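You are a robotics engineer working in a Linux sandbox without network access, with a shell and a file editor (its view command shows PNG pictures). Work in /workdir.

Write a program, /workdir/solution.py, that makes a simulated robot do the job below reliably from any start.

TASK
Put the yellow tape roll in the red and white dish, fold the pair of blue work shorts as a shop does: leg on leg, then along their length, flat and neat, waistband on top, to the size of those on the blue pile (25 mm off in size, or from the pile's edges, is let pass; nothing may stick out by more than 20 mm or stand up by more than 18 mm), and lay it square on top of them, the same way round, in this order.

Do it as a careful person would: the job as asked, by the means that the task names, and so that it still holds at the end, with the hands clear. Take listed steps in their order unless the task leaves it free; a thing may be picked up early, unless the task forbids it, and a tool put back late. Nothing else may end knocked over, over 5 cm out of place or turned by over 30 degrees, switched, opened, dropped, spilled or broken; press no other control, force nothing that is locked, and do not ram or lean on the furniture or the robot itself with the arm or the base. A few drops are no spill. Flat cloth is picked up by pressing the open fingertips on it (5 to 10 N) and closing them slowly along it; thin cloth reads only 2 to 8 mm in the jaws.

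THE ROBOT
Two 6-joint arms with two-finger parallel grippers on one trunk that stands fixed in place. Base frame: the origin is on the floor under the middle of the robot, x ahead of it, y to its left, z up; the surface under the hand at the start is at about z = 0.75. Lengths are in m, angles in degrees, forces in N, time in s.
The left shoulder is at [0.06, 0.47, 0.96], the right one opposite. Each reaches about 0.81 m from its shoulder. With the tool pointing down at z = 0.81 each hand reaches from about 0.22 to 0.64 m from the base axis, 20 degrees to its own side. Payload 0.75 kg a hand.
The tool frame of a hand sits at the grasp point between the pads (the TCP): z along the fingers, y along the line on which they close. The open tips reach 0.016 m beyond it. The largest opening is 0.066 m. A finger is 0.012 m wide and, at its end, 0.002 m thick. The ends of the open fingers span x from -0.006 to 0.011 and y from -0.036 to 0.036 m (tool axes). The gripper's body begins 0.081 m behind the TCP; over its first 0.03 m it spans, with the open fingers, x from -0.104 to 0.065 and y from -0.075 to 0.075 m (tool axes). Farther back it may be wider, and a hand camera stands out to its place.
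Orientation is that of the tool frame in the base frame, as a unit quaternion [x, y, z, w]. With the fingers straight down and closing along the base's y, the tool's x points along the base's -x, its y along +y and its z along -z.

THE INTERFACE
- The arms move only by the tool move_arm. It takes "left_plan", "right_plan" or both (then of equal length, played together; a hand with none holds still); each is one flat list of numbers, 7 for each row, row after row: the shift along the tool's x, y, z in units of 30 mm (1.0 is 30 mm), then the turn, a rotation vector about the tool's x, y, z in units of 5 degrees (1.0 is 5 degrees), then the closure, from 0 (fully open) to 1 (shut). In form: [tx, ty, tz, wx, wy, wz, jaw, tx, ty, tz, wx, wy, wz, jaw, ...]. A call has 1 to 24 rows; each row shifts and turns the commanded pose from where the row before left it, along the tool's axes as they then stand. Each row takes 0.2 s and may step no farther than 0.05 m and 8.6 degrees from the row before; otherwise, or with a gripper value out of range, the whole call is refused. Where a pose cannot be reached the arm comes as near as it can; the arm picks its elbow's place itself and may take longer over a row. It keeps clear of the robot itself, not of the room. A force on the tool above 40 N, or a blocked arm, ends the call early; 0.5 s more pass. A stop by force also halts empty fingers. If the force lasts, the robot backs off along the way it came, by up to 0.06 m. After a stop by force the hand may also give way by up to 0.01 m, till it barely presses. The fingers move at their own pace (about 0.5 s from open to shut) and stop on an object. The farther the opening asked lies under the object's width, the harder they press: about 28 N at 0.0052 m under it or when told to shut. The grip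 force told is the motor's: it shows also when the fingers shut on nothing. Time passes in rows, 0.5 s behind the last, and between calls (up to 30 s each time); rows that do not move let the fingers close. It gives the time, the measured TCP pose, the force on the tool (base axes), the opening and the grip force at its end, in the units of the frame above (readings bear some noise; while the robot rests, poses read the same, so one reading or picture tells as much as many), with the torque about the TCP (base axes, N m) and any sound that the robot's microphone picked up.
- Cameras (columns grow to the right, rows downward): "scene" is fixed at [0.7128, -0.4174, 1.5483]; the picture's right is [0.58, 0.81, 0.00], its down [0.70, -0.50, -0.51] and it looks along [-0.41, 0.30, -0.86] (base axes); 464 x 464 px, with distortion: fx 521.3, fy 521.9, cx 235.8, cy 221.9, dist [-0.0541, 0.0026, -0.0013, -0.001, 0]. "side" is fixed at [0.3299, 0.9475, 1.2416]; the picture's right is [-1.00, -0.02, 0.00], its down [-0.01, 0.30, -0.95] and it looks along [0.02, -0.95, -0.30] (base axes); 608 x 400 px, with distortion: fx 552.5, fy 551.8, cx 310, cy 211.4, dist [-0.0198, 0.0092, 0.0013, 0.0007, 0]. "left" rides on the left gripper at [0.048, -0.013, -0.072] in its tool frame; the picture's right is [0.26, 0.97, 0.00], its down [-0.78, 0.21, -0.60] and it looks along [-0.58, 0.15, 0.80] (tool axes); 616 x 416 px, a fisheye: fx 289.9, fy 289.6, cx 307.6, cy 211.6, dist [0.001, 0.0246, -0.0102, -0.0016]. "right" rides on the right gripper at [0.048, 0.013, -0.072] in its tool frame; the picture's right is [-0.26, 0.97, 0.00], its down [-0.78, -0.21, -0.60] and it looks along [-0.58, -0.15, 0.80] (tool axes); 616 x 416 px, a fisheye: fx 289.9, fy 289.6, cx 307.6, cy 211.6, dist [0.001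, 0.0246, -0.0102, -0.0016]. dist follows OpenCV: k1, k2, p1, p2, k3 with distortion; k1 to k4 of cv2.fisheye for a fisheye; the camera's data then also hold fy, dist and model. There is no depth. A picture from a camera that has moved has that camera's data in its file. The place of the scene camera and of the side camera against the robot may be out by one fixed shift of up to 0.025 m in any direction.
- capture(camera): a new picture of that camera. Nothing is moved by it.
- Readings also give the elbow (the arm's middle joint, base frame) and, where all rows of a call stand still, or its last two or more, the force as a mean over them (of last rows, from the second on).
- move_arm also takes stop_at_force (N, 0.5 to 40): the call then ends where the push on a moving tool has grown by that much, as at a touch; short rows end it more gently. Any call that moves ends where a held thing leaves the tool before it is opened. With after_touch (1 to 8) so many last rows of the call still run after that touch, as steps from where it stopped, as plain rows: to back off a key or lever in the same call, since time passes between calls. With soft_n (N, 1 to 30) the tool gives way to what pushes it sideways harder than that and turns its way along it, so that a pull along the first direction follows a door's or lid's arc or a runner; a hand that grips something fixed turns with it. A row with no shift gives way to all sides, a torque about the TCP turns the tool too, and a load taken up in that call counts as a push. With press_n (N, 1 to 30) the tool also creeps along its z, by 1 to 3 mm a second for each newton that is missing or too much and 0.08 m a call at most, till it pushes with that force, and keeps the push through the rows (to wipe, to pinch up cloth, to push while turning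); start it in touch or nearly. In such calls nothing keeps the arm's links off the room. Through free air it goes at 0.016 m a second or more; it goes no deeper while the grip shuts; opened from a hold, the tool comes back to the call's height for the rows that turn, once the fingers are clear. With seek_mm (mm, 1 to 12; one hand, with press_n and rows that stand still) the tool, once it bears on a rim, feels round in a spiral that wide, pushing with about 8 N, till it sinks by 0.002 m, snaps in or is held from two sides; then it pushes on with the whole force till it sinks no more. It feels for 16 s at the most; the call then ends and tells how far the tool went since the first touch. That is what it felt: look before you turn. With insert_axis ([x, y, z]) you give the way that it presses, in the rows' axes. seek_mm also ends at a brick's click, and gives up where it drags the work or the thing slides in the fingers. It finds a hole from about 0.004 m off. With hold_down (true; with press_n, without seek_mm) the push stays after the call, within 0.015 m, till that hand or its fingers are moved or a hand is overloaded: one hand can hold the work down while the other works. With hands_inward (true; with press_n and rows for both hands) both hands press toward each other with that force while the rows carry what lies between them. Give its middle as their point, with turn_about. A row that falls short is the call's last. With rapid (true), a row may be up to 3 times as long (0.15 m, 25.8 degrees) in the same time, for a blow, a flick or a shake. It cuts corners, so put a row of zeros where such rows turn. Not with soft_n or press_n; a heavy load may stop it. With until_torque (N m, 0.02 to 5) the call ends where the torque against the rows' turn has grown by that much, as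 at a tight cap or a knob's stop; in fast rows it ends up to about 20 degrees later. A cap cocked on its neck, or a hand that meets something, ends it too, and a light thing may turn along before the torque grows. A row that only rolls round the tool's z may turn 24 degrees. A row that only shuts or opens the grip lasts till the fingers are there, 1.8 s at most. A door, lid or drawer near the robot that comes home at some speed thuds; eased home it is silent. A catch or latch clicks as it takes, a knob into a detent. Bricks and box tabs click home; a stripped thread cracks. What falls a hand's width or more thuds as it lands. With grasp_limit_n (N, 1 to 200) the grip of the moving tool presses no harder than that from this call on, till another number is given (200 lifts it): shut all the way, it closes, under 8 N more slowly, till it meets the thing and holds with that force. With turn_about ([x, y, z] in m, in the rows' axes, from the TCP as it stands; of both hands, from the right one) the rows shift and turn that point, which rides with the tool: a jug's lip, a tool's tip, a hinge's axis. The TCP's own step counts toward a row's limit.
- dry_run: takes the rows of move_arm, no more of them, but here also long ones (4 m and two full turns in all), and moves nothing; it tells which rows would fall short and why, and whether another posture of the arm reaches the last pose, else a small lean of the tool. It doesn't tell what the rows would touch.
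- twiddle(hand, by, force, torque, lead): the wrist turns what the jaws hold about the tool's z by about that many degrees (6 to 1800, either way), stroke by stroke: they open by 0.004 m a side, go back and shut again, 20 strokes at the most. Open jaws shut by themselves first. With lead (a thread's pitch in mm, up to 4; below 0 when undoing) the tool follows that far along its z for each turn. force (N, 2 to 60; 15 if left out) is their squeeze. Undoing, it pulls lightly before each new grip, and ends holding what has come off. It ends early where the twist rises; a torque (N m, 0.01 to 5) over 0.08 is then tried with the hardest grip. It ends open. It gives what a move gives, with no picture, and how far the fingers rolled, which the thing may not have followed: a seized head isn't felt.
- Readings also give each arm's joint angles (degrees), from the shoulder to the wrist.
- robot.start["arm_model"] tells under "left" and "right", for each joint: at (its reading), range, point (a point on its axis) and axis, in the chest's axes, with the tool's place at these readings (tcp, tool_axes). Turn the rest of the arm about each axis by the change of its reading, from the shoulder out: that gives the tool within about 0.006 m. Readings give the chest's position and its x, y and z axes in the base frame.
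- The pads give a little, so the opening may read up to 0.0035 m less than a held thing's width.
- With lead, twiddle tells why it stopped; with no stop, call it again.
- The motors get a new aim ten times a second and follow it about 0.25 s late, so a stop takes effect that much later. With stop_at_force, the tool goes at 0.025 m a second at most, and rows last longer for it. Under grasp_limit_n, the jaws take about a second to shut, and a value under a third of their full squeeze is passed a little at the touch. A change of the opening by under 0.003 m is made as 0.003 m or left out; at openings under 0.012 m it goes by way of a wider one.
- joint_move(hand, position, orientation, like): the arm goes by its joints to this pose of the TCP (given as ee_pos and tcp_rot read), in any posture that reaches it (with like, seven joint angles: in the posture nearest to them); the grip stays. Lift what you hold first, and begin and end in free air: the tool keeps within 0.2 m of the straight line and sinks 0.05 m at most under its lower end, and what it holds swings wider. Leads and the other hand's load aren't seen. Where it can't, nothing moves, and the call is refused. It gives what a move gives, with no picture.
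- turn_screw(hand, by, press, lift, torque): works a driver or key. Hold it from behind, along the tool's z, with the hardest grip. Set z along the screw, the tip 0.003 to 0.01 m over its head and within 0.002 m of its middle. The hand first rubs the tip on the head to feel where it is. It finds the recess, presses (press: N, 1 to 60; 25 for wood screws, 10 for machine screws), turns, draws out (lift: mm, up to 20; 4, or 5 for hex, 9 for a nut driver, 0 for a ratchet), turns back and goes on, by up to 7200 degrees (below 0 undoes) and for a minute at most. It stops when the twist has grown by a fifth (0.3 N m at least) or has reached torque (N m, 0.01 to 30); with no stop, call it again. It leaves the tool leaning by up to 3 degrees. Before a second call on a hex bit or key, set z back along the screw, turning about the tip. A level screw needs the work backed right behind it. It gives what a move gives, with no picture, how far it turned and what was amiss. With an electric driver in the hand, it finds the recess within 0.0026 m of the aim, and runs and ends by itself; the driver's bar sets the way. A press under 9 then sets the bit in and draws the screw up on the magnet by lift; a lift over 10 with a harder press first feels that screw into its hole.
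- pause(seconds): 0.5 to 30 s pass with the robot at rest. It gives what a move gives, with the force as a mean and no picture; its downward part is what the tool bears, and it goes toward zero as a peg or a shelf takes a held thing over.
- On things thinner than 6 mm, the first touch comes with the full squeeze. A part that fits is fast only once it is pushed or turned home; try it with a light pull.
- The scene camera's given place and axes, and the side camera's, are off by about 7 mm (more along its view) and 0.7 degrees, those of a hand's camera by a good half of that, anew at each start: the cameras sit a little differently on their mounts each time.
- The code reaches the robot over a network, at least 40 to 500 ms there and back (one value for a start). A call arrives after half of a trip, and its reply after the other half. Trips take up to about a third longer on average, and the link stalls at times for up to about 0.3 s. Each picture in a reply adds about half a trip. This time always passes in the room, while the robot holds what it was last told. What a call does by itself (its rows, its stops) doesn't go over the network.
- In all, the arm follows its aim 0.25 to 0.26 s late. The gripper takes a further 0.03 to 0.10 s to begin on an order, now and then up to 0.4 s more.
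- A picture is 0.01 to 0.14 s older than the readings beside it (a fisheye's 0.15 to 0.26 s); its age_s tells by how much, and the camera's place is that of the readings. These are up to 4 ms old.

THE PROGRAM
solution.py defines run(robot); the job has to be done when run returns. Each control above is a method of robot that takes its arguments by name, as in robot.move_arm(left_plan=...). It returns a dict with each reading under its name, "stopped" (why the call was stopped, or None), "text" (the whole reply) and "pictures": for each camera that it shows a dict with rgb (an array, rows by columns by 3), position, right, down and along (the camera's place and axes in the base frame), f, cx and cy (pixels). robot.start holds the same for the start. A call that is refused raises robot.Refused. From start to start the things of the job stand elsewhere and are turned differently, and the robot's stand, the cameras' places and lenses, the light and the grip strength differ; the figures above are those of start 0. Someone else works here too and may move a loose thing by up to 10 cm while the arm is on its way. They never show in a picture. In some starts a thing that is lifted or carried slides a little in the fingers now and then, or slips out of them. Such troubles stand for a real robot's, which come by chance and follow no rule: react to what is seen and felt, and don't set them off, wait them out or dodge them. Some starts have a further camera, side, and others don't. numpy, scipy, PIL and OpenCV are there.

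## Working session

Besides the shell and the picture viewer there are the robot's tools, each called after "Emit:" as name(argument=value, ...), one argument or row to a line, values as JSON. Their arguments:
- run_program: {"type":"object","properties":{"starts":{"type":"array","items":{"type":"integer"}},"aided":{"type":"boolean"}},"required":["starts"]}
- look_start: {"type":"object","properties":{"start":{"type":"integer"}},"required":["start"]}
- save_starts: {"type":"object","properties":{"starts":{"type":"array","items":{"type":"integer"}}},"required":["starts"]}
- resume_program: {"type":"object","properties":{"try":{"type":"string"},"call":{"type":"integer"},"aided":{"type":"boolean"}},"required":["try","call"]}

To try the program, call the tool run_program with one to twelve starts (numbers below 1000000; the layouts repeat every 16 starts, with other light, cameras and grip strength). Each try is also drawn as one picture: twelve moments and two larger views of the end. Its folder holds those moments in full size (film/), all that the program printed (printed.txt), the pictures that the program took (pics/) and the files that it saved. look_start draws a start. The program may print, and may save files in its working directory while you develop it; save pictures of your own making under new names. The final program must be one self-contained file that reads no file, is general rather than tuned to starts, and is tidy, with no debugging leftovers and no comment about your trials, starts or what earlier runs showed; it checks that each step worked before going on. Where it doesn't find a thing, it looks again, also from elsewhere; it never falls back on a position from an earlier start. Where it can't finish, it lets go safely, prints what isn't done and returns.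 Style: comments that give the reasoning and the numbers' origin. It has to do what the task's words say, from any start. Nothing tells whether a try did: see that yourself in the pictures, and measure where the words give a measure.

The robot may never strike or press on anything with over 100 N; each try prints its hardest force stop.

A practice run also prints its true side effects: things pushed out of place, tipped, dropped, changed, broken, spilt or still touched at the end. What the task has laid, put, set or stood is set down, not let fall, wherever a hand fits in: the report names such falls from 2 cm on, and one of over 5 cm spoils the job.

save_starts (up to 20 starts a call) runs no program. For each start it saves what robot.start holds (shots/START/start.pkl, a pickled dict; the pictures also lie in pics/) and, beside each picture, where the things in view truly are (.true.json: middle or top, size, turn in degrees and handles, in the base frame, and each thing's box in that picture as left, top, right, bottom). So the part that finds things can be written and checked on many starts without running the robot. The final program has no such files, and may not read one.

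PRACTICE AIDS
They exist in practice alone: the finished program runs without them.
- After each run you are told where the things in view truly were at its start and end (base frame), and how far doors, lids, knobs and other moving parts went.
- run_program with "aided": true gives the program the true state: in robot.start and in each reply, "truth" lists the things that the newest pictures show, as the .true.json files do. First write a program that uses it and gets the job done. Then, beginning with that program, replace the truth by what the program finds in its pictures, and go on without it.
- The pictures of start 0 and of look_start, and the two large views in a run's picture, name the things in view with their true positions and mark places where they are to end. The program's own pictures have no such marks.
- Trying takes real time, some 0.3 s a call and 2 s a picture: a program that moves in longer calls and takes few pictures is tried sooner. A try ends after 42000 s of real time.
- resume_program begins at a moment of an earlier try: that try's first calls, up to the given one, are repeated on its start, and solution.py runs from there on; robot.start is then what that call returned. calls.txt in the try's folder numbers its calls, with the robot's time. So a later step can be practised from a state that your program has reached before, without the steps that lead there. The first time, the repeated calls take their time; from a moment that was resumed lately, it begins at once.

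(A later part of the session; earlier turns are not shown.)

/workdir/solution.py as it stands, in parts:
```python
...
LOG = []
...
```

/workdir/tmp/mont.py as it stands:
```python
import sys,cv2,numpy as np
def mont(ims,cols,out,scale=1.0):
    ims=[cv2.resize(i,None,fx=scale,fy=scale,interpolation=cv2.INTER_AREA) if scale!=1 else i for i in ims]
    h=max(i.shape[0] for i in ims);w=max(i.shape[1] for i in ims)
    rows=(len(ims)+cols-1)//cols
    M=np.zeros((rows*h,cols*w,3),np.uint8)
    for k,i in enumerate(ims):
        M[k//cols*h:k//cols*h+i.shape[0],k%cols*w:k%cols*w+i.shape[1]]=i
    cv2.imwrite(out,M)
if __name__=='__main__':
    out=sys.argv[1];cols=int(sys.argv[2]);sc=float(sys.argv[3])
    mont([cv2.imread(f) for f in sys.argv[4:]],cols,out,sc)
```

View /workdir/tmp/a.png

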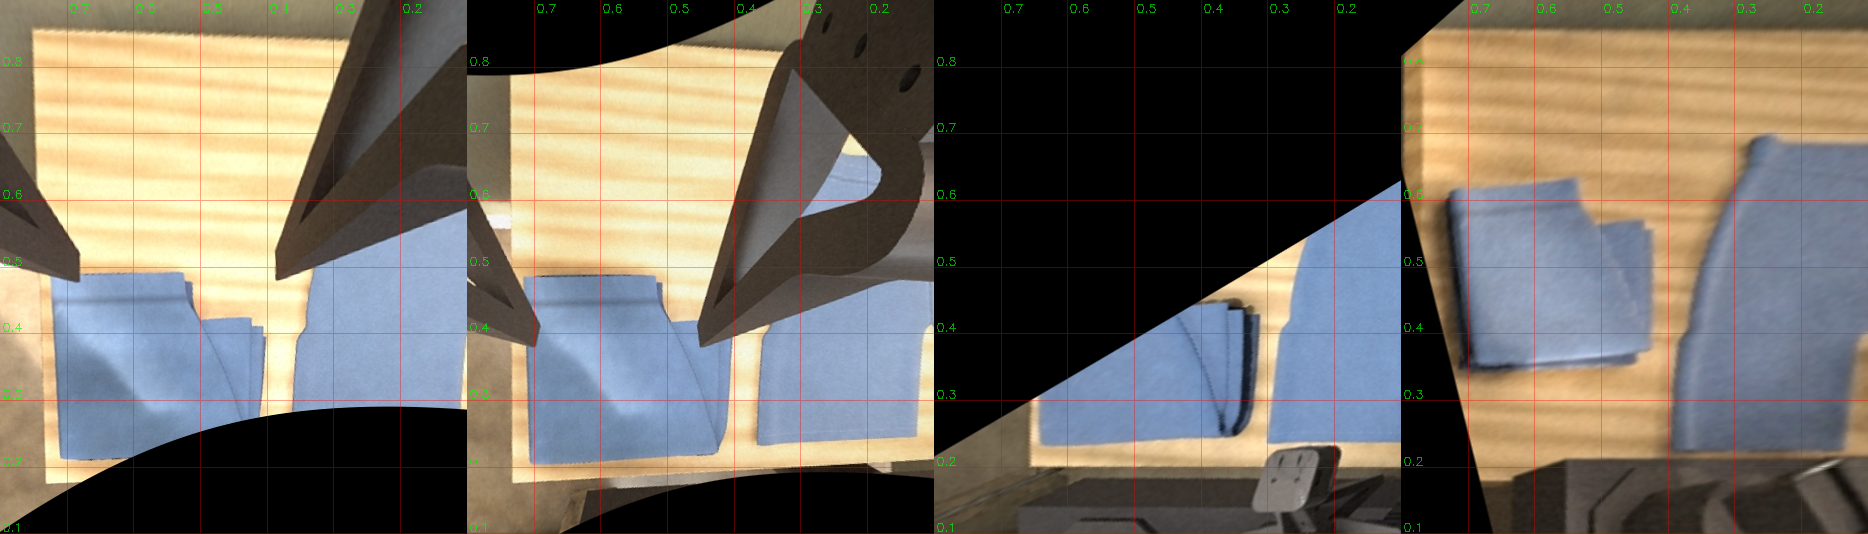

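```bash
cd /workdir; which gcc g++ cc clang tcc rustc go; python3 -c "import numba" ; python3 -c "import matplotlib"; python3 -c "import mujoco"; python3 -m pip list 2>/dev/null | head -20
cat > dev/lib0.py <<'E'
import pickle, time, os, sys
import numpy as np, cv2
from scipy.spatial.transform import Rotation as Rot, Slerp

DOWN = np.array([[-1., 0, 0], [0, 1, 0], [0, 0, -1]])
SH = {'left': np.array([0.06, 0.47, 0.96]), 'right': np.array([0.06, -0.47, 0.96])}
HANDS = ('left', 'right')
A = lambda *a: np.array(a, float)
def Rz(a): return Rot.from_euler('z', a, degrees=True).as_matrix()
def Ry(a): return Rot.from_euler('y', a, degrees=True).as_matrix()
def Rx(a): return Rot.from_euler('x', a, degrees=True).as_matrix()
def Rv(axis, a): return Rot.from_rotvec(np.array(axis, float) / np.linalg.norm(axis) * np.radians(a)).as_matrix()
def pose_of(r, h): return np.array(r[h + '_ee_pos']), Rot.from_quat(r[h + '_tcp_rot']).as_matrix()
def tool(yaw=0, lean=0, to=None):
    """fingers down, camera side (-x) toward heading yaw; tips leaning toward heading `to` (default yaw)"""
    to = yaw if to is None else to
    return Rv([np.sin(np.radians(to)), -np.cos(np.radians(to)), 0], lean) @ Rz(yaw) @ DOWN
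def heading(h, p): return np.degrees(np.arctan2(p[1] - SH[h][1], p[0] - SH[h][0]))

class Bot:
    def __init__(s, robot):
        s.robot = robot; s.r = robot.start; s.LOG = []
        if 'left_ee_pos' not in s.r: s.r = robot.pause(seconds=0.5)
        s.cmd = {h: pose_of(s.r, h) for h in HANDS}
        s.jaw = {h: (0.0 if s.r[h + '_gripper_width'] > 0.06 else 1.0 if s.r[h + '_gripper_width'] < 0.02 else 1 - s.r[h + '_gripper_width'] / 0.066) for h in HANDS}
        s.t0 = time.time()
    def dump(s): pickle.dump(s.LOG, open('log.pkl', 'wb'))
    def pose(s, h): return pose_of(s.r, h)
    def sync(s, h): s.cmd[h] = s.pose(h)
    def send(s, plans, **kw):
        n = len(next(iter(plans.values())))
        for i in range(0, n, 24):
            s.r = s.robot.move_arm(**{h + '_plan': [float(x) for row in p[i:i + 24] for x in row] for h, p in plans.items()}, **kw)
            s.LOG.append(('move', s.r))
            if s.r['stopped']:
                print('  stopped:', s.r['stopped'])
                for h in plans: s.sync(h)
                return False
        return True
    def path(s, paths, speed=0.2, turn=35, jaw=None, **kw):
        """paths: hand -> list of (p,R) (equal lengths)"""
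        plans = {h: [] for h in paths}
        for k in range(len(next(iter(paths.values())))):
            n = 1
            for h in paths:
                p0, R0 = s.cmd[h]; p1, R1 = paths[h][k]; R1 = R0 if R1 is None else R1
                n = max(n, int(np.ceil(np.linalg.norm(np.array(p1) - p0) / (speed * 0.2) - 1e-6)), int(np.ceil(np.degrees(Rot.from_matrix(R0.T @ R1).magnitude()) / (turn * 0.2) - 1e-6)))
            for h in paths:
                p0, R = s.cmd[h]; p1, R1 = paths[h][k]; R1 = R if R1 is None else R1; p1 = np.array(p1, float)
                w = Rot.from_matrix(R.T @ R1).as_rotvec() / n; dR = Rot.from_rotvec(w).as_matrix()
                if jaw is not None and h in jaw: s.jaw[h] = jaw[h]
                for _ in range(n):
                    plans[h].append(list(R.T @ (p1 - p0) / n / 0.03) + list(np.degrees(w) / 5) + [s.jaw[h]])
                    R = R @ dR
                s.cmd[h] = (p1, R1)
        return s.send(plans, **kw)
    def go(s, h, p, R=None, jaw=None, **kw):
        return s.path({h: [(p, R)]}, jaw=None if jaw is None else {h: jaw}, **kw)
    def go2(s, pl, Rl, pr, Rr, **kw):
        return s.path({'left': [(pl, Rl)], 'right': [(pr, Rr)]}, **kw)
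    def fix(s, targets):
        """add the remaining error to the command"""
        paths = {}
        for h, (p, R) in targets.items():
            pm, Rm = s.pose(h); pc, Rc = s.cmd[h]
            paths[h] = [(pc + (p - pm), (R @ Rm.T) @ Rc if R is not None else Rc)]
        s.path(paths)
    def still(s, jaws, **kw):
        """jaws: hand -> list of closures"""
        for h in jaws: s.jaw[h] = jaws[h][-1]
        return s.send({h: [[0] * 6 + [j] for j in js] for h, js in jaws.items()}, **kw)
    def pinch(s, hands, press=7, n=8):
        s.still({h: [s.jaw[h]] * 6 for h in hands}, press_n=press)
        for h in hands: s.say(h, 'pressed')
        s.still({h: list(np.linspace(s.jaw[h], 1, n + 1)[1:]) + [1, 1] for h in hands}, press_n=press)
        for h in hands: s.say(h, 'shut'); s.sync(h)
    def say(s, h, tag=''):
        p, R = s.pose(h)
        print('%s t=%.1f(%d) %s p=%s dcmd=%s z=%s F=%s w=%.4f g=%.0f' % (tag, s.r['t'], time.time() - s.t0, h, p, np.round((p - s.cmd[h][0]) * 1000).astype(int), np.round(R[:, 2], 2), s.r[h + '_contact_force'], s.r[h + '_gripper_width'], s.r[h + '_grip_force']))
    def cap(s, *cams, tag=''):
        for c in cams:
            try: r = s.robot.capture(camera=c)
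            except s.robot.Refused: continue
            r['state'] = {k: v for k, v in s.r.items() if k not in ('pictures', 'text')}
            s.LOG.append(('cap ' + c + ' ' + tag, r))
        s.truth(r, tag)
        return r['pictures'][c]
    def truth(s, r, tag=''):
        for o in r.get('truth', []):
            if o['name'] == 'pair of blue work shorts':
                print('   truth', tag, {k: v for k, v in o.items() if k not in ('name', 'corners', 'box')}); s.T = o
E
cat > dev/e2.py <<'E'
def run(robot):
    b = Bot(robot)
    b.go2([0.26, 0.30, 0.85], tool(0), [0.45, -0.3, 1.0], tool(0))
    b.go('left', [0.26, 0.29, 0.785], tool(0)); b.say('left')
    b.cap('left')
    b.pinch(['left'])
    b.cap('left')
    b.go('left', [0.26, 0.29, 0.83], speed=0.1); b.say('left')
    b.cap('left', 'scene', 'side')
    b.go('left', [0.28, 0.2, 0.95], speed=0.1); b.say('left')
    b.cap('left', 'scene', 'side')
    b.go('left', [0.28, 0.0, 1.0], speed=0.1); b.say('left')
    b.cap('left', 'scene', 'side')
    b.go('left', [0.3, 0.0, 1.25], speed=0.1); b.say('left')
    b.cap('left', 'scene', 'side')
    b.dump()
E
cat dev/lib0.py dev/e2.py > solution.py
```

```text
which: no gcc in (/usr/local/sbin:/usr/local/bin:/usr/sbin:/usr/bin:/sbin:/bin)
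which: no g++ in (/usr/local/sbin:/usr/local/bin:/usr/sbin:/usr/bin:/sbin:/bin)
which: no cc in (/usr/local/sbin:/usr/local/bin:/usr/sbin:/usr/bin:/sbin:/bin)
which: no clang in (/usr/local/sbin:/usr/local/bin:/usr/sbin:/usr/bin:/sbin:/bin)
which: no tcc in (/usr/local/sbin:/usr/local/bin:/usr/sbin:/usr/bin:/sbin:/bin)
which: no rustc in (/usr/local/sbin:/usr/local/bin:/usr/sbin:/usr/bin:/sbin:/bin)
which: no go in (/usr/local/sbin:/usr/local/bin:/usr/sbin:/usr/bin:/sbin:/bin)
Traceback (most recent call last):
  File "<string>", line 1, in <module>
    import numba
ModuleNotFoundError: No module named 'numba'
Traceback (most recent call last):
  File "<string>", line 1, in <module>
    import matplotlib
ModuleNotFoundError: No module named 'matplotlib'
```

Emit:
run_program(
  starts=[2],
  aided=true,
)

```text
start 2: the program ran to its end; ended at 19 s after 22 calls; force stops 0; side effects: none; picture: runs/004_start2/film.png
truly, at the start (base frame, m): yellow tape roll middle [0.426, -0.334, 0.759], turned -81.0 degrees; pocket dish top [0.293, -0.393, 0.758], turned -81.0 degrees; pair of blue work shorts middle [0.461, 0.02, 0.753], its own corners (two of the hem, then the upper outer ends) [[0.223, 0.337, 0.756], [0.223, -0.297, 0.756], [0.703, -0.178, 0.757], [0.702, 0.214, 0.761]], the middle of its top edge [0.703, 0.02, 0.752], 100% lying open; red and white dish middle [0.293, -0.393, 0.767], turned -81.0 degrees
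truly, at the end (base frame, m): yellow tape roll middle [0.426, -0.334, 0.759], turned -81.0 degrees; pocket dish top [0.293, -0.393, 0.758], turned -81.0 degrees; pair of blue work shorts middle [0.461, 0.02, 0.752], its own corners (two of the hem, then the upper outer ends) [[0.223, 0.337, 0.753], [0.223, -0.298, 0.754], [0.703, -0.179, 0.755], [0.702, 0.215, 0.76]], the middle of its top edge [0.703, 0.02, 0.752], 100% lying open; red and white dish middle [0.293, -0.393, 0.767], turned -81.0 degrees
 t=3.4(9) left p=[0.263  0.2858 0.7919] dcmd=[ 3 -4  7] z=[ 0.02 -0.02 -1.  ] F=[2.3, -1.1, 3.8] w=0.0660 g=0
   truth  {'centre': [0.461, 0.02, 0.753], 'top_z': 0.768, 'own_corners': [[0.223, 0.337, 0.756], [0.223, -0.297, 0.756], [0.703, -0.178, 0.757], [0.702, 0.214, 0.761]], 'lies_open': 1.0, 'neck': [0.703, 0.02, 0.752]}
pressed t=5.4(22) left p=[0.2632 0.285  0.7773] dcmd=[ 3 -5 -8] z=[ 0.02 -0.02 -1.  ] F=[2.6, -1.2, 4.4] w=0.0660 g=0
shut t=8.8(68) left p=[0.264 0.284 0.768] dcmd=[  4  -6 -17] z=[ 0.02 -0.03 -1.  ] F=[0.2, 0.8, 13.0] w=0.0000 g=19
   truth  {'centre': [0.461, 0.02, 0.752], 'top_z': 0.767, 'own_corners': [[0.224, 0.336, 0.755], [0.223, -0.298, 0.754], [0.703, -0.179, 0.755], [0.702, 0.215, 0.76]], 'lies_open': 1.0, 'neck': [0.703, 0.02, 0.752]}
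 t=10.4(87) left p=[0.2542 0.2942 0.821 ] dcmd=[-6  4 -9] z=[-0.01 -0.01 -1.  ] F=[2.1, -2.1, -6.4] w=0.0000 g=19
   truth  {'centre': [0.461, 0.02, 0.752], 'top_z': 0.767, 'own_corners': [[0.223, 0.337, 0.753], [0.223, -0.298, 0.754], [0.703, -0.179, 0.755], [0.702, 0.215, 0.76]], 'lies_open': 1.0, 'neck': [0.703, 0.02, 0.752]}
 t=13.1(97) left p=[0.2776 0.2057 0.9429] dcmd=[-2  6 -7] z=[ 0.   -0.01 -1.  ] F=[-4.7, 7.2, -3.2] w=0.0000 g=19
   truth  {'centre': [0.461, 0.02, 0.752], 'top_z': 0.767, 'own_corners': [[0.223, 0.337, 0.753], [0.223, -0.298, 0.754], [0.703, -0.179, 0.755], [0.702, 0.215, 0.76]], 'lies_open': 1.0, 'neck': [0.703, 0.02, 0.752]}
 t=16.4(110) left p=[0.2795 0.0039 0.9916] dcmd=[-1  4 -8] z=[ 0.01 -0.01 -1.  ] F=[-7.5, 16.5, -5.9] w=0.0000 g=19
   truth  {'centre': [0.461, 0.02, 0.752], 'top_z': 0.767, 'own_corners': [[0.223, 0.337, 0.753], [0.223, -0.298, 0.754], [0.703, -0.179, 0.755], [0.702, 0.215, 0.76]], 'lies_open': 1.0, 'neck': [0.703, 0.02, 0.752]}
 t=18.5(119) left p=[2.8610e-01 6.0000e-04 1.0724e+00] dcmd=[ -14    1 -178] z=[ 0.01 -0.01 -1.  ] F=[-4.8, 8.7, -3.3] w=0.0000 g=19
   truth  {'centre': [0.461, 0.02, 0.752], 'top_z': 0.767, 'own_corners': [[0.223, 0.337, 0.753], [0.223, -0.298, 0.754], [0.703, -0.179, 0.755], [0.702, 0.215, 0.76]], 'lies_open': 1.0, 'neck': [0.703, 0.02, 0.752]}
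```

```bash
cd /workdir; python3 - <<'E'
s=open('dev/lib0.py').read()
s=s.replace("""        s.still({h: [s.jaw[h]] * 6 for h in hands}, press_n=press)
        for h in hands: s.say(h, 'pressed')
""","""        for k in range(5):
            z0 = [s.pose(h)[0][2] for h in hands]
            s.still({h: [s.jaw[h]] * (8 if k == 0 else 3) for h in hands}, press_n=press)
            for h in hands: s.say(h, 'pressed')
            if all(z - s.pose(h)[0][2] < 0.002 for z, h in zip(z0, hands)): break
        print(s.r['text'].splitlines()[-4:])
""")
open('dev/lib0.py','w').write(s)
E
cat > dev/e2.py <<'E'
def run(robot):
    b = Bot(robot)
    b.go2([0.26, 0.30, 0.85], tool(0), [0.45, -0.3, 1.0], tool(0))
    b.go('left', [0.26, 0.28, 0.772], tool(0)); b.say('left')
    b.pinch(['left'])
    b.cap('left')
    b.go('left', [0.26, 0.28, 0.83], speed=0.1); b.say('left')
    b.cap('left', 'scene', 'side')
    b.go('left', [0.28, 0.2, 0.95], speed=0.2); b.say('left')
    b.cap('left', 'scene', 'side')
    b.go('left', [0.28, 0.0, 1.0], speed=0.2); b.say('left')
    b.cap('left', 'scene', 'side')
    b.dump()
E
cat dev/lib0.py dev/e2.py > solution.py
```

```text
(no output)
```

Emit:
run_program(
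  starts=[2,14,0],
  aided=true,
)

```text
start 2: the program ran to its end; ended at 17 s after 18 calls; force stops 0; side effects: work shorts is still touched; picture: runs/005_start2/film.png
truly, at the start (base frame, m): yellow tape roll middle [0.426, -0.334, 0.759], turned -81.0 degrees; pocket dish top [0.293, -0.393, 0.758], turned -81.0 degrees; pair of blue work shorts middle [0.461, 0.02, 0.753], its own corners (two of the hem, then the upper outer ends) [[0.223, 0.337, 0.756], [0.223, -0.297, 0.756], [0.703, -0.178, 0.757], [0.702, 0.214, 0.761]], the middle of its top edge [0.703, 0.02, 0.752], 100% lying open; red and white dish middle [0.293, -0.393, 0.767], turned -81.0 degrees
truly, at the end (base frame, m): yellow tape roll middle [0.426, -0.334, 0.759], turned -81.0 degrees; pocket dish top [0.293, -0.393, 0.758], turned -81.0 degrees; pair of blue work shorts middle [0.447, -0.035, 0.784], its own corners (two of the hem, then the upper outer ends) [[0.241, 0.005, 0.95], [0.224, -0.298, 0.754], [0.699, -0.166, 0.755], [0.571, 0.179, 0.758]], the middle of its top edge [0.691, 0.033, 0.752], 67% lying open; red and white dish middle [0.293, -0.393, 0.767], turned -81.0 degrees
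 t=3.6(13) left p=[0.2608 0.2781 0.7782] dcmd=[ 1 -2  6] z=[ 0.01 -0.02 -1.  ] F=[-1.3, 2.3, 3.4] w=0.0660 g=0
pressed t=5.9(55) left p=[0.2612 0.277  0.7688] dcmd=[ 1 -3 -3] z=[ 0.01 -0.02 -1.  ] F=[-2.0, 3.4, 11.6] w=0.0660 g=0
pressed t=7.1(83) left p=[0.2613 0.2769 0.7689] dcmd=[ 1 -3 -3] z=[ 0.01 -0.02 -1.  ] F=[-3.4, 2.0, 13.1] w=0.0660 g=0
['right_elbow: [0.1751, -0.419, 1.239]', "left joints allow a turn about the tool's z of: [220.0, -130.0]", 'chest position: [0.0, -0.0, 0.96]', 'chest axes: [[1.0, 0.0, 0.0001], [0.0, 1.0, 0.0001], [-0.0001, -0.0001, 1.0]]']
shut t=10.5(164) left p=[0.2621 0.2769 0.7684] dcmd=[ 2 -3 -4] z=[ 0.01 -0.02 -1.  ] F=[-2.7, 4.5, 12.1] w=0.0050 g=24
   truth  {'centre': [0.461, 0.019, 0.753], 'top_z': 0.77, 'own_corners': [[0.227, 0.308, 0.754], [0.223, -0.298, 0.754], [0.703, -0.179, 0.755], [0.702, 0.216, 0.76]], 'lies_open': 1.0, 'neck': [0.703, 0.02, 0.752]}
 t=12.1(193) left p=[0.254  0.2838 0.819 ] dcmd=[ -6   4 -11] z=[-0.01 -0.   -1.  ] F=[0.3, 0.3, -7.7] w=0.0047 g=24
   truth  {'centre': [0.454, 0.025, 0.756], 'top_z': 0.82, 'own_corners': [[0.215, 0.297, 0.779], [0.225, -0.298, 0.754], [0.698, -0.17, 0.755], [0.69, 0.225, 0.76]], 'lies_open': 0.99, 'neck': [0.694, 0.029, 0.752]}
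 t=14.0(223) left p=[0.2775 0.2044 0.9378] dcmd=[ -3   4 -12] z=[-0.01 -0.   -1.  ] F=[-1.9, 3.1, -4.6] w=0.0047 g=24
   truth  {'centre': [0.456, 0.015, 0.772], 'top_z': 0.94, 'own_corners': [[0.239, 0.209, 0.897], [0.224, -0.298, 0.754], [0.698, -0.169, 0.755], [0.685, 0.226, 0.761]], 'lies_open': 0.9, 'neck': [0.694, 0.03, 0.752]}
 t=16.3(259) left p=[0.2801 0.0024 0.9924] dcmd=[ 0  2 -8] z=[ 0.   -0.01 -1.  ] F=[-6.8, 15.0, -6.1] w=0.0047 g=24
   truth  {'centre': [0.447, -0.035, 0.784], 'top_z': 0.993, 'own_corners': [[0.241, 0.005, 0.95], [0.224, -0.298, 0.754], [0.699, -0.166, 0.755], [0.571, 0.179, 0.758]], 'lies_open': 0.67, 'neck': [0.691, 0.033, 0.752]}

start 14: the program ran to its end; ended at 18 s after 18 calls; force stops 0; side effects: work shorts is still touched; picture: runs/005_start14/film.png
truly, at the start (base frame, m): yellow tape roll middle [0.553, -0.302, 0.759], turned -74.0 degrees; pocket dish top [0.286, -0.391, 0.758], turned -97.0 degrees; pair of blue work shorts middle [0.461, 0.02, 0.753], its own corners (two of the hem, then the upper outer ends) [[0.223, 0.337, 0.756], [0.223, -0.297, 0.756], [0.703, -0.178, 0.757], [0.702, 0.215, 0.761]], the middle of its top edge [0.703, 0.02, 0.752], 100% lying open; red and white dish middle [0.286, -0.391, 0.767], turned -97.0 degrees
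truly, at the end (base frame, m): yellow tape roll middle [0.553, -0.302, 0.759], turned -74.0 degrees; pocket dish top [0.286, -0.391, 0.758], turned -97.0 degrees; pair of blue work shorts middle [0.436, -0.019, 0.787], its own corners (two of the hem, then the upper outer ends) [[0.244, 0.036, 0.949], [0.228, -0.289, 0.754], [0.684, -0.146, 0.755], [0.553, 0.196, 0.758]], the middle of its top edge [0.675, 0.053, 0.752], 65% lying open; red and white dish middle [0.286, -0.391, 0.767], turned -97.0 degrees
 t=3.8(16) left p=[0.263  0.276  0.7782] dcmd=[ 3 -4  6] z=[ 0.01 -0.02 -1.  ] F=[0.3, 1.5, 4.7] w=0.0660 g=0
pressed t=6.1(60) left p=[0.2644 0.2742 0.7675] dcmd=[ 4 -6 -5] z=[ 0.01 -0.02 -1.  ] F=[-2.0, 4.4, 18.1] w=0.0660 g=0
pressed t=7.3(90) left p=[0.2642 0.2743 0.7676] dcmd=[ 4 -6 -4] z=[ 0.01 -0.02 -1.  ] F=[0.5, 2.8, 9.7] w=0.0660 g=0
['right_elbow: [0.175, -0.42, 1.2389]', "left joints allow a turn about the tool's z of: [220.0, -130.0]", 'chest position: [-0.0002, 0.0001, 0.9598]', 'chest axes: [[1.0, 0.0, 0.0001], [0.0, 1.0, 0.0001], [-0.0001, -0.0001, 1.0]]']
shut t=11.8(197) left p=[0.2644 0.2718 0.7678] dcmd=[ 4 -8 -4] z=[ 0.02 -0.03 -1.  ] F=[0.1, -1.6, 12.3] w=0.0076 g=24
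   truth  {'centre': [0.456, 0.027, 0.753], 'top_z': 0.775, 'own_corners': [[0.23, 0.307, 0.767], [0.227, -0.296, 0.755], [0.694, -0.171, 0.755], [0.698, 0.217, 0.76]], 'lies_open': 0.99, 'neck': [0.695, 0.027, 0.752]}
 t=13.4(225) left p=[0.257  0.2828 0.8191] dcmd=[ -3   3 -11] z=[-0.   -0.01 -1.  ] F=[3.3, -5.1, -7.0] w=0.0040 g=12
   truth  {'centre': [0.444, 0.042, 0.757], 'top_z': 0.823, 'own_corners': [[0.216, 0.309, 0.779], [0.229, -0.29, 0.755], [0.682, -0.153, 0.755], [0.679, 0.238, 0.76]], 'lies_open': 0.97, 'neck': [0.681, 0.045, 0.752]}
 t=15.3(256) left p=[0.278  0.205  0.9363] dcmd=[ -2   5 -14] z=[-0. -0. -1.] F=[-3.4, 4.1, -4.9] w=0.0040 g=12
   truth  {'centre': [0.443, 0.034, 0.775], 'top_z': 0.943, 'own_corners': [[0.237, 0.229, 0.896], [0.228, -0.289, 0.754], [0.682, -0.149, 0.755], [0.665, 0.246, 0.762]], 'lies_open': 0.87, 'neck': [0.678, 0.051, 0.752]}
 t=17.7(297) left p=[0.2793 0.0054 0.9889] dcmd=[ -1   5 -11] z=[ 0.01 -0.01 -1.  ] F=[-6.8, 16.6, -6.7] w=0.0040 g=12
   truth  {'centre': [0.436, -0.019, 0.787], 'top_z': 0.993, 'own_corners': [[0.244, 0.036, 0.949], [0.228, -0.289, 0.754], [0.684, -0.146, 0.755], [0.553, 0.196, 0.758]], 'lies_open': 0.65, 'neck': [0.675, 0.053, 0.752]}

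start 0: the program ran to its end; ended at 19 s after 18 calls; force stops 0; side effects: work shorts is still touched; picture: runs/005_start0/film.png
truly, at the start (base frame, m): yellow tape roll middle [0.468, -0.373, 0.759], turned -129.0 degrees; pocket dish top [0.302, -0.403, 0.758], turned -93.0 degrees; pair of blue work shorts middle [0.461, 0.02, 0.753], its own corners (two of the hem, then the upper outer ends) [[0.223, 0.337, 0.756], [0.223, -0.297, 0.756], [0.703, -0.178, 0.757], [0.702, 0.214, 0.761]], the middle of its top edge [0.703, 0.02, 0.752], 100% lying open; red and white dish middle [0.302, -0.403, 0.767], turned -93.0 degrees
truly, at the end (base frame, m): yellow tape roll middle [0.468, -0.373, 0.759], turned -129.0 degrees; pocket dish top [0.302, -0.403, 0.758], turned -93.0 degrees; pair of blue work shorts middle [0.444, -0.024, 0.778], its own corners (two of the hem, then the upper outer ends) [[0.238, 0.026, 0.956], [0.228, -0.296, 0.754], [0.692, -0.161, 0.755], [0.582, 0.193, 0.758]], the middle of its top edge [0.687, 0.037, 0.752], 71% lying open; red and white dish middle [0.302, -0.403, 0.767], turned -93.0 degrees
 t=3.9(14) left p=[0.2595 0.2781 0.7784] dcmd=[-1 -2  6] z=[ 0.01 -0.02 -1.  ] F=[-2.2, 2.8, 3.7] w=0.0659 g=0
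pressed t=6.1(57) left p=[0.2605 0.2769 0.769 ] dcmd=[ 1 -3 -3] z=[ 0.01 -0.02 -1.  ] F=[-3.7, 3.7, 14.5] w=0.0659 g=0
pressed t=7.4(89) left p=[0.2604 0.2769 0.7691] dcmd=[ 0 -3 -3] z=[ 0.01 -0.02 -1.  ] F=[-1.6, 3.5, 12.3] w=0.0659 g=0
['right_elbow: [0.176, -0.4191, 1.239]', "left joints allow a turn about the tool's z of: [220.0, -130.0]", 'chest position: [-0.0001, 0.0001, 0.96]', 'chest axes: [[1.0, 0.0, 0.0001], [0.0, 1.0, 0.0001], [-0.0001, -0.0001, 1.0]]']
shut t=11.4(186) left p=[0.2614 0.2742 0.7684] dcmd=[ 1 -6 -4] z=[ 0.02 -0.02 -1.  ] F=[-1.0, -0.3, 11.1] w=0.0079 g=26
   truth  {'centre': [0.459, 0.023, 0.753], 'top_z': 0.773, 'own_corners': [[0.229, 0.302, 0.767], [0.225, -0.297, 0.755], [0.699, -0.175, 0.755], [0.7, 0.216, 0.76]], 'lies_open': 1.0, 'neck': [0.699, 0.023, 0.752]}
 t=13.1(214) left p=[0.2545 0.2848 0.8184] dcmd=[ -6   5 -12] z=[-0.01 -0.   -1.  ] F=[-0.3, -0.3, -8.2] w=0.0076 g=25
   truth  {'centre': [0.451, 0.031, 0.755], 'top_z': 0.823, 'own_corners': [[0.218, 0.309, 0.779], [0.228, -0.296, 0.755], [0.691, -0.164, 0.755], [0.688, 0.228, 0.76]], 'lies_open': 0.98, 'neck': [0.69, 0.033, 0.752]}
 t=15.2(244) left p=[0.2783 0.2038 0.9374] dcmd=[ -2   4 -13] z=[-0.   -0.01 -1.  ] F=[-1.3, 2.6, -4.9] w=0.0076 g=24
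   truth  {'centre': [0.452, 0.023, 0.768], 'top_z': 0.943, 'own_corners': [[0.241, 0.227, 0.898], [0.228, -0.296, 0.755], [0.691, -0.164, 0.755], [0.685, 0.228, 0.764]], 'lies_open': 0.89, 'neck': [0.69, 0.034, 0.752]}
 t=17.9(282) left p=[0.2805 0.0037 0.9907] dcmd=[ 1  4 -9] z=[ 0.01 -0.01 -1.  ] F=[-6.7, 15.3, -5.5] w=0.0072 g=24
   truth  {'centre': [0.444, -0.024, 0.778], 'top_z': 0.994, 'own_corners': [[0.238, 0.026, 0.956], [0.228, -0.296, 0.754], [0.692, -0.161, 0.755], [0.582, 0.193, 0.758]], 'lies_open': 0.71, 'neck': [0.687, 0.037, 0.752]}
```

```bash
cd /workdir; ls runs
```

```text
002_start14
003_start0
004_start2
005_start0
005_start14
005_start2
```

```bash
cd /workdir; ls runs/005_start2/pics/*.png | xargs -n1 basename | tr '\n' ' '; python3 tmp/mont.py tmp/a.png 4 0.8 $(ls runs/005_start2/pics/*left.png | tail -4) $(ls runs/005_start2/pics/*scene.png | tail -3) $(ls runs/005_start14/pics/*side.png | tail -1) $(ls runs/005_start0/pics/*side.png | tail -3) $(ls runs/005_start14/pics/*left.png | tail -4|head -1)
```

```text
000_left.png 000_right.png 000_scene.png 000_side.png 007_left.png 010_left.png 011_scene.png 012_side.png 014_left.png 015_scene.png 016_side.png 018_left.png 019_scene.png 020_side.png 
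```

View /workdir/tmp/a.png

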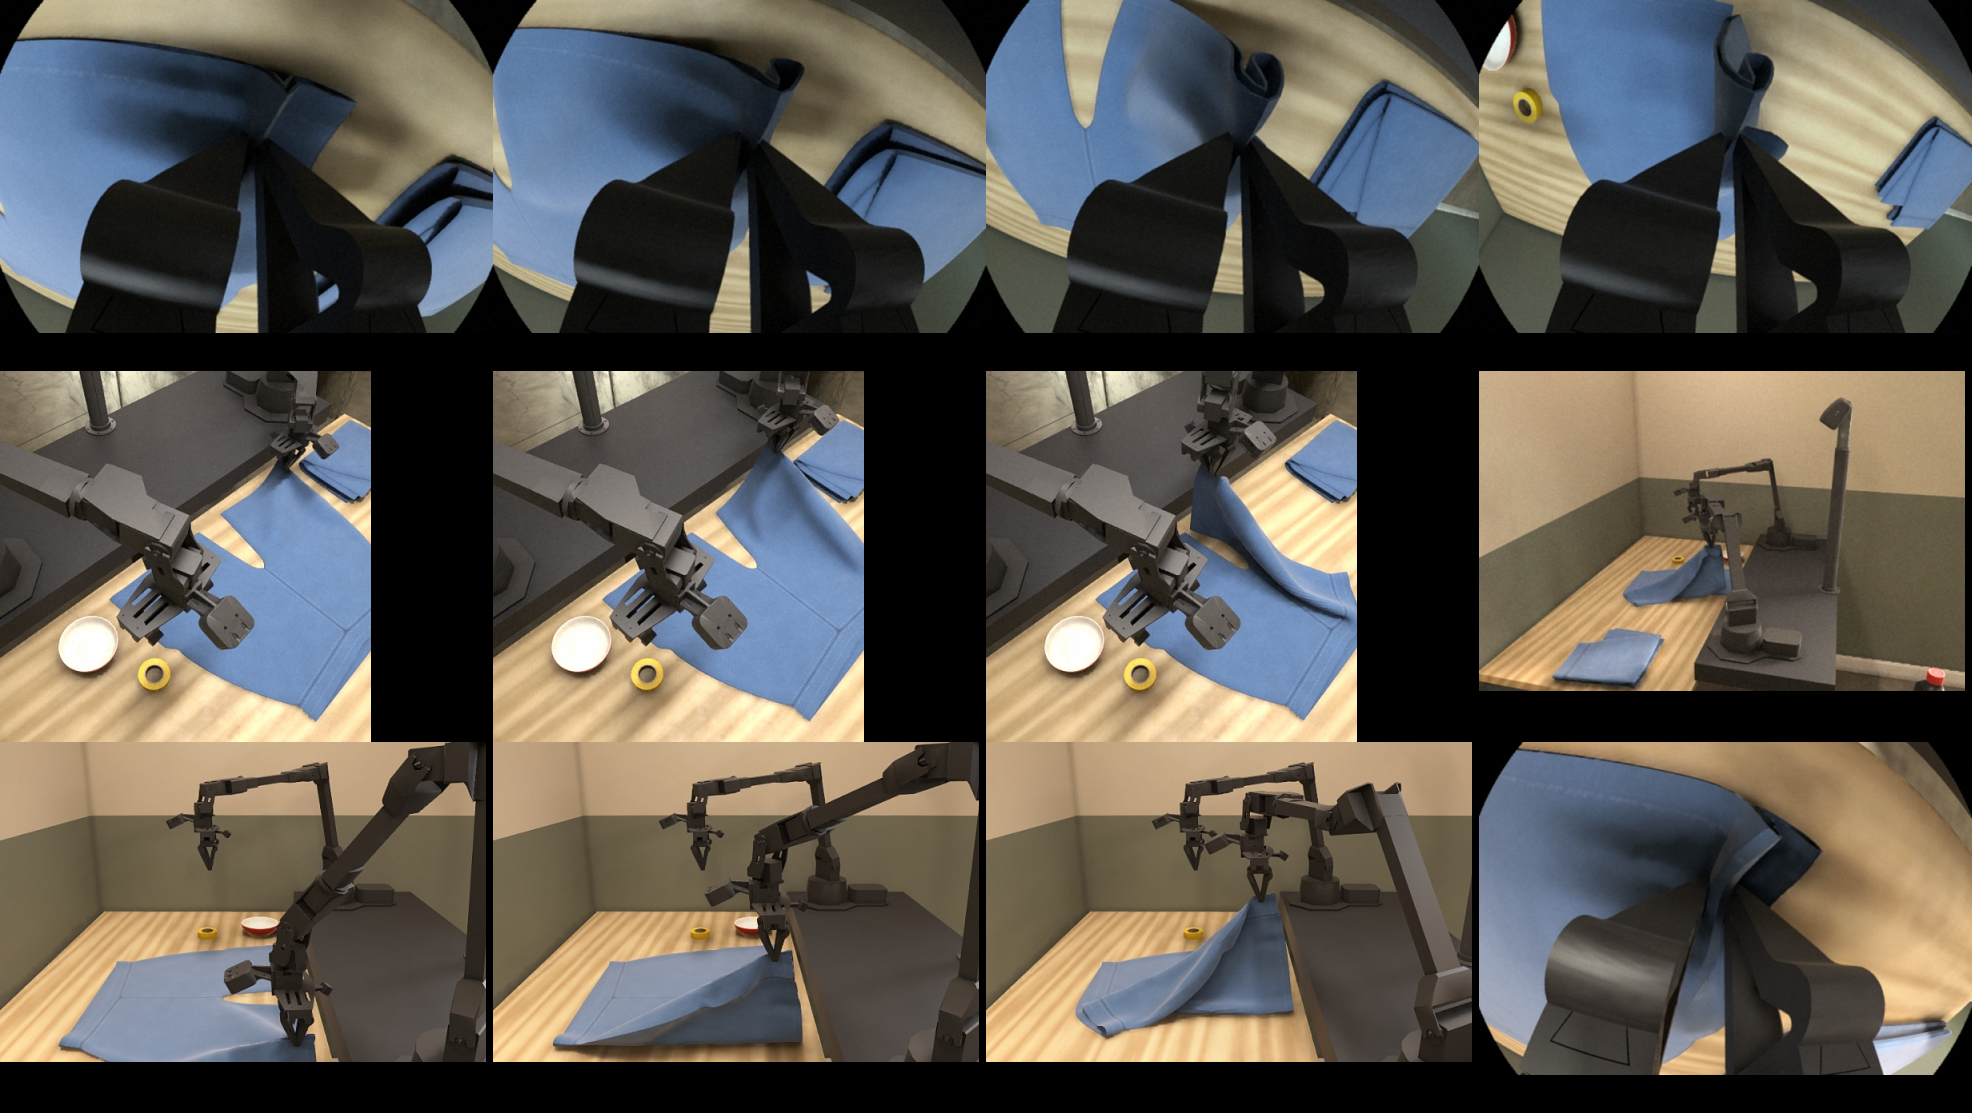

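```bash
cd /workdir
cat >> dev/lib0.py <<'E'

TAPES = [(0.468,-0.373),(0.492,-0.317),(0.426,-0.334),(0.533,-0.314),(0.529,-0.353),(0.545,-0.309),(0.515,-0.305),(0.46,-0.39),(0.447,-0.381),(0.459,-0.309),(0.472,-0.365),(0.499,-0.321),(0.495,-0.333),(0.482,-0.406),(0.553,-0.302),(0.499,-0.348)]
def layout(r):
    for o in r['truth']:
        if o['name'] == 'yellow tape roll':
            return int(np.argmin([np.hypot(o['centre'][0] - x, o['centre'][1] - y) for x, y in TAPES]))
def lean_for(h, p, reach=0.58):
    d = np.hypot(*(np.array(p[:2]) - SH[h][:2]))
    for a in range(0, 80):
        if np.hypot(d - 0.2 * np.sin(np.radians(a)), p[2] + 0.2 * np.cos(np.radians(a)) - 0.96) <= reach: return a
    return 60
def at(h, p, yaw=0, least=0):
    return (np.array(p, float), tool(yaw, max(least, lean_for(h, p)), heading(h, p)))
def overview(b, tag='end'):
    b.path({'left': [(A(0.45, 0.2, 1.12), Rz(-35) @ Ry(20) @ DOWN)], 'right': [(A(0.36, -0.45, 1.1), tool(45))]}, speed=0.24, turn=40, jaw={'left': 0, 'right': 0})
    b.cap('left', 'right', 'scene', tag=tag)
E
cat > dev/e3.py <<'E'
def single(b, P, yaw, jaw0, press=7, u=None):
    b.path({'left': [(A(P[0], P[1], 0.85), tool(yaw))], 'right': [(A(0.36, -0.45, 1.05), tool(45))]}, jaw={'left': jaw0})
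    b.go('left', [P[0], P[1], 0.770], tool(yaw))
    b.pinch(['left'], press=press, n=6)
    b.cap('left', tag='pinched')
    v = P[1] - 0.02
    b.path({'left': [at('left', [P[0], P[1], 0.83], yaw), at('left', [P[0], P[1] + 0.17, 0.97], yaw)]}, speed=0.15); b.say('left')
    b.cap('right', 'scene', tag='dragged')
    c = np.array(b.T['own_corners']); H, W = c[1, :2], c[2, :2]
    a = np.arctan2(*(W - H)[::-1]) - np.arctan2(0.119, 0.48); u_ = A(np.cos(a), np.sin(a)); v_ = A(-np.sin(a), np.cos(a))
    mid = H + 0.317 * v_ + (P[0] - 0.223) * u_; tgt = mid - (v - 0.02) * v_
    print('angle', np.degrees(a), 'mid', mid, 'tgt', tgt)
    b.path({'left': [at('left', [*mid, 0.76 + 0.8 * v], yaw)]}, speed=0.15)
    b.cap('right', 'scene', tag='apex')
    b.path({'left': [at('left', [*(0.2 * mid + 0.8 * tgt), 0.85], yaw), at('left', [*tgt, 0.795], yaw)]}, speed=0.15); b.say('left')
    b.cap('right', 'scene', tag='down')
    b.still({'left': [0.6, 0.3, 0.3]})
    b.path({'left': [at('left', [*tgt, 0.9], yaw)]})
    overview(b)

def dragtest(b, press, jaw):
    pl, pr = A(0.60, 0.17, 0.772), A(0.30, -0.10, 0.772)
    b.path({'left': [at('left', pl + [0, 0, 0.08], 0), at('left', pl, 0)], 'right': [at('right', pr + [0, 0, 0.08], 0), at('right', pr, 0)]}, jaw={'left': jaw, 'right': jaw})
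    b.still({h: [jaw] * 8 for h in HANDS}, press_n=press)
    for h in HANDS: b.say(h)
    b.cap('scene', tag='pressed')
    c = A(0.45, 0.02, 0)
    for a0, a1 in ((0, 20), (20, 45)):
        paths = {h: [] for h in HANDS}
        for a in np.linspace(a0, a1, 4)[1:]:
            for h, p in (('left', pl), ('right', pr)):
                q = c + Rz(a) @ (p - c) + A(0.06, -0.03, 0) * min(a / 20, 1); paths[h].append((q, Rz(a) @ at(h, p)[1]))
        b.path(paths, speed=0.06, turn=15, press_n=press)
        for h in HANDS: b.say(h)
        b.cap('scene', tag='rot')
    b.path({h: [(b.cmd[h][0] + [0, 0, 0.1], None)] for h in HANDS})
    overview(b)

def centre1(b):
    P = (0.45, 0.02)
    b.path({'left': [at('left', [*P, 0.85], 0)], 'right': [(A(0.36, -0.45, 1.05), tool(45))]})
    b.path({'left': [at('left', [*P, 0.772], 0)]})
    b.pinch(['left'], press=10, n=6)
    b.path({'left': [at('left', [*P, 0.92], 0)]}); b.cap('right', 'scene', 'side')
    b.path({'left': [at('left', [*P, 1.1], 0)]}); b.cap('right', 'scene', 'side')
    b.path({'left': [at('left', [0.45, 0.12, 1.02], 0), at('left', [0.45, 0.3, 0.8], 0)]}); b.cap('right', 'scene', 'side')
    b.still({'left': [0.6, 0.3, 0.3]})
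    b.path({'left': [at('left', [0.45, 0.33, 0.9], 0)]})
    overview(b)

def run(robot):
    b = Bot(robot); k = layout(robot.start); print('layout', k)
    try:
        if k == 0: single(b, (0.43, 0.27), 0, 0.0)
        if k == 1: single(b, (0.43, 0.295), -90, 0.3)
        if k == 2: single(b, (0.46, 0.28), 0, 0.4)
        if k == 7: single(b, (0.47, 0.28), -90, 0.0, press=12)
        if k == 8: dragtest(b, 4, 0.0)
        if k == 10: dragtest(b, 8, 1.0)
        if k == 12: centre1(b)
    finally:
        b.dump()
E
cat dev/lib0.py dev/e3.py > solution.py
```

```text
(no output)
```

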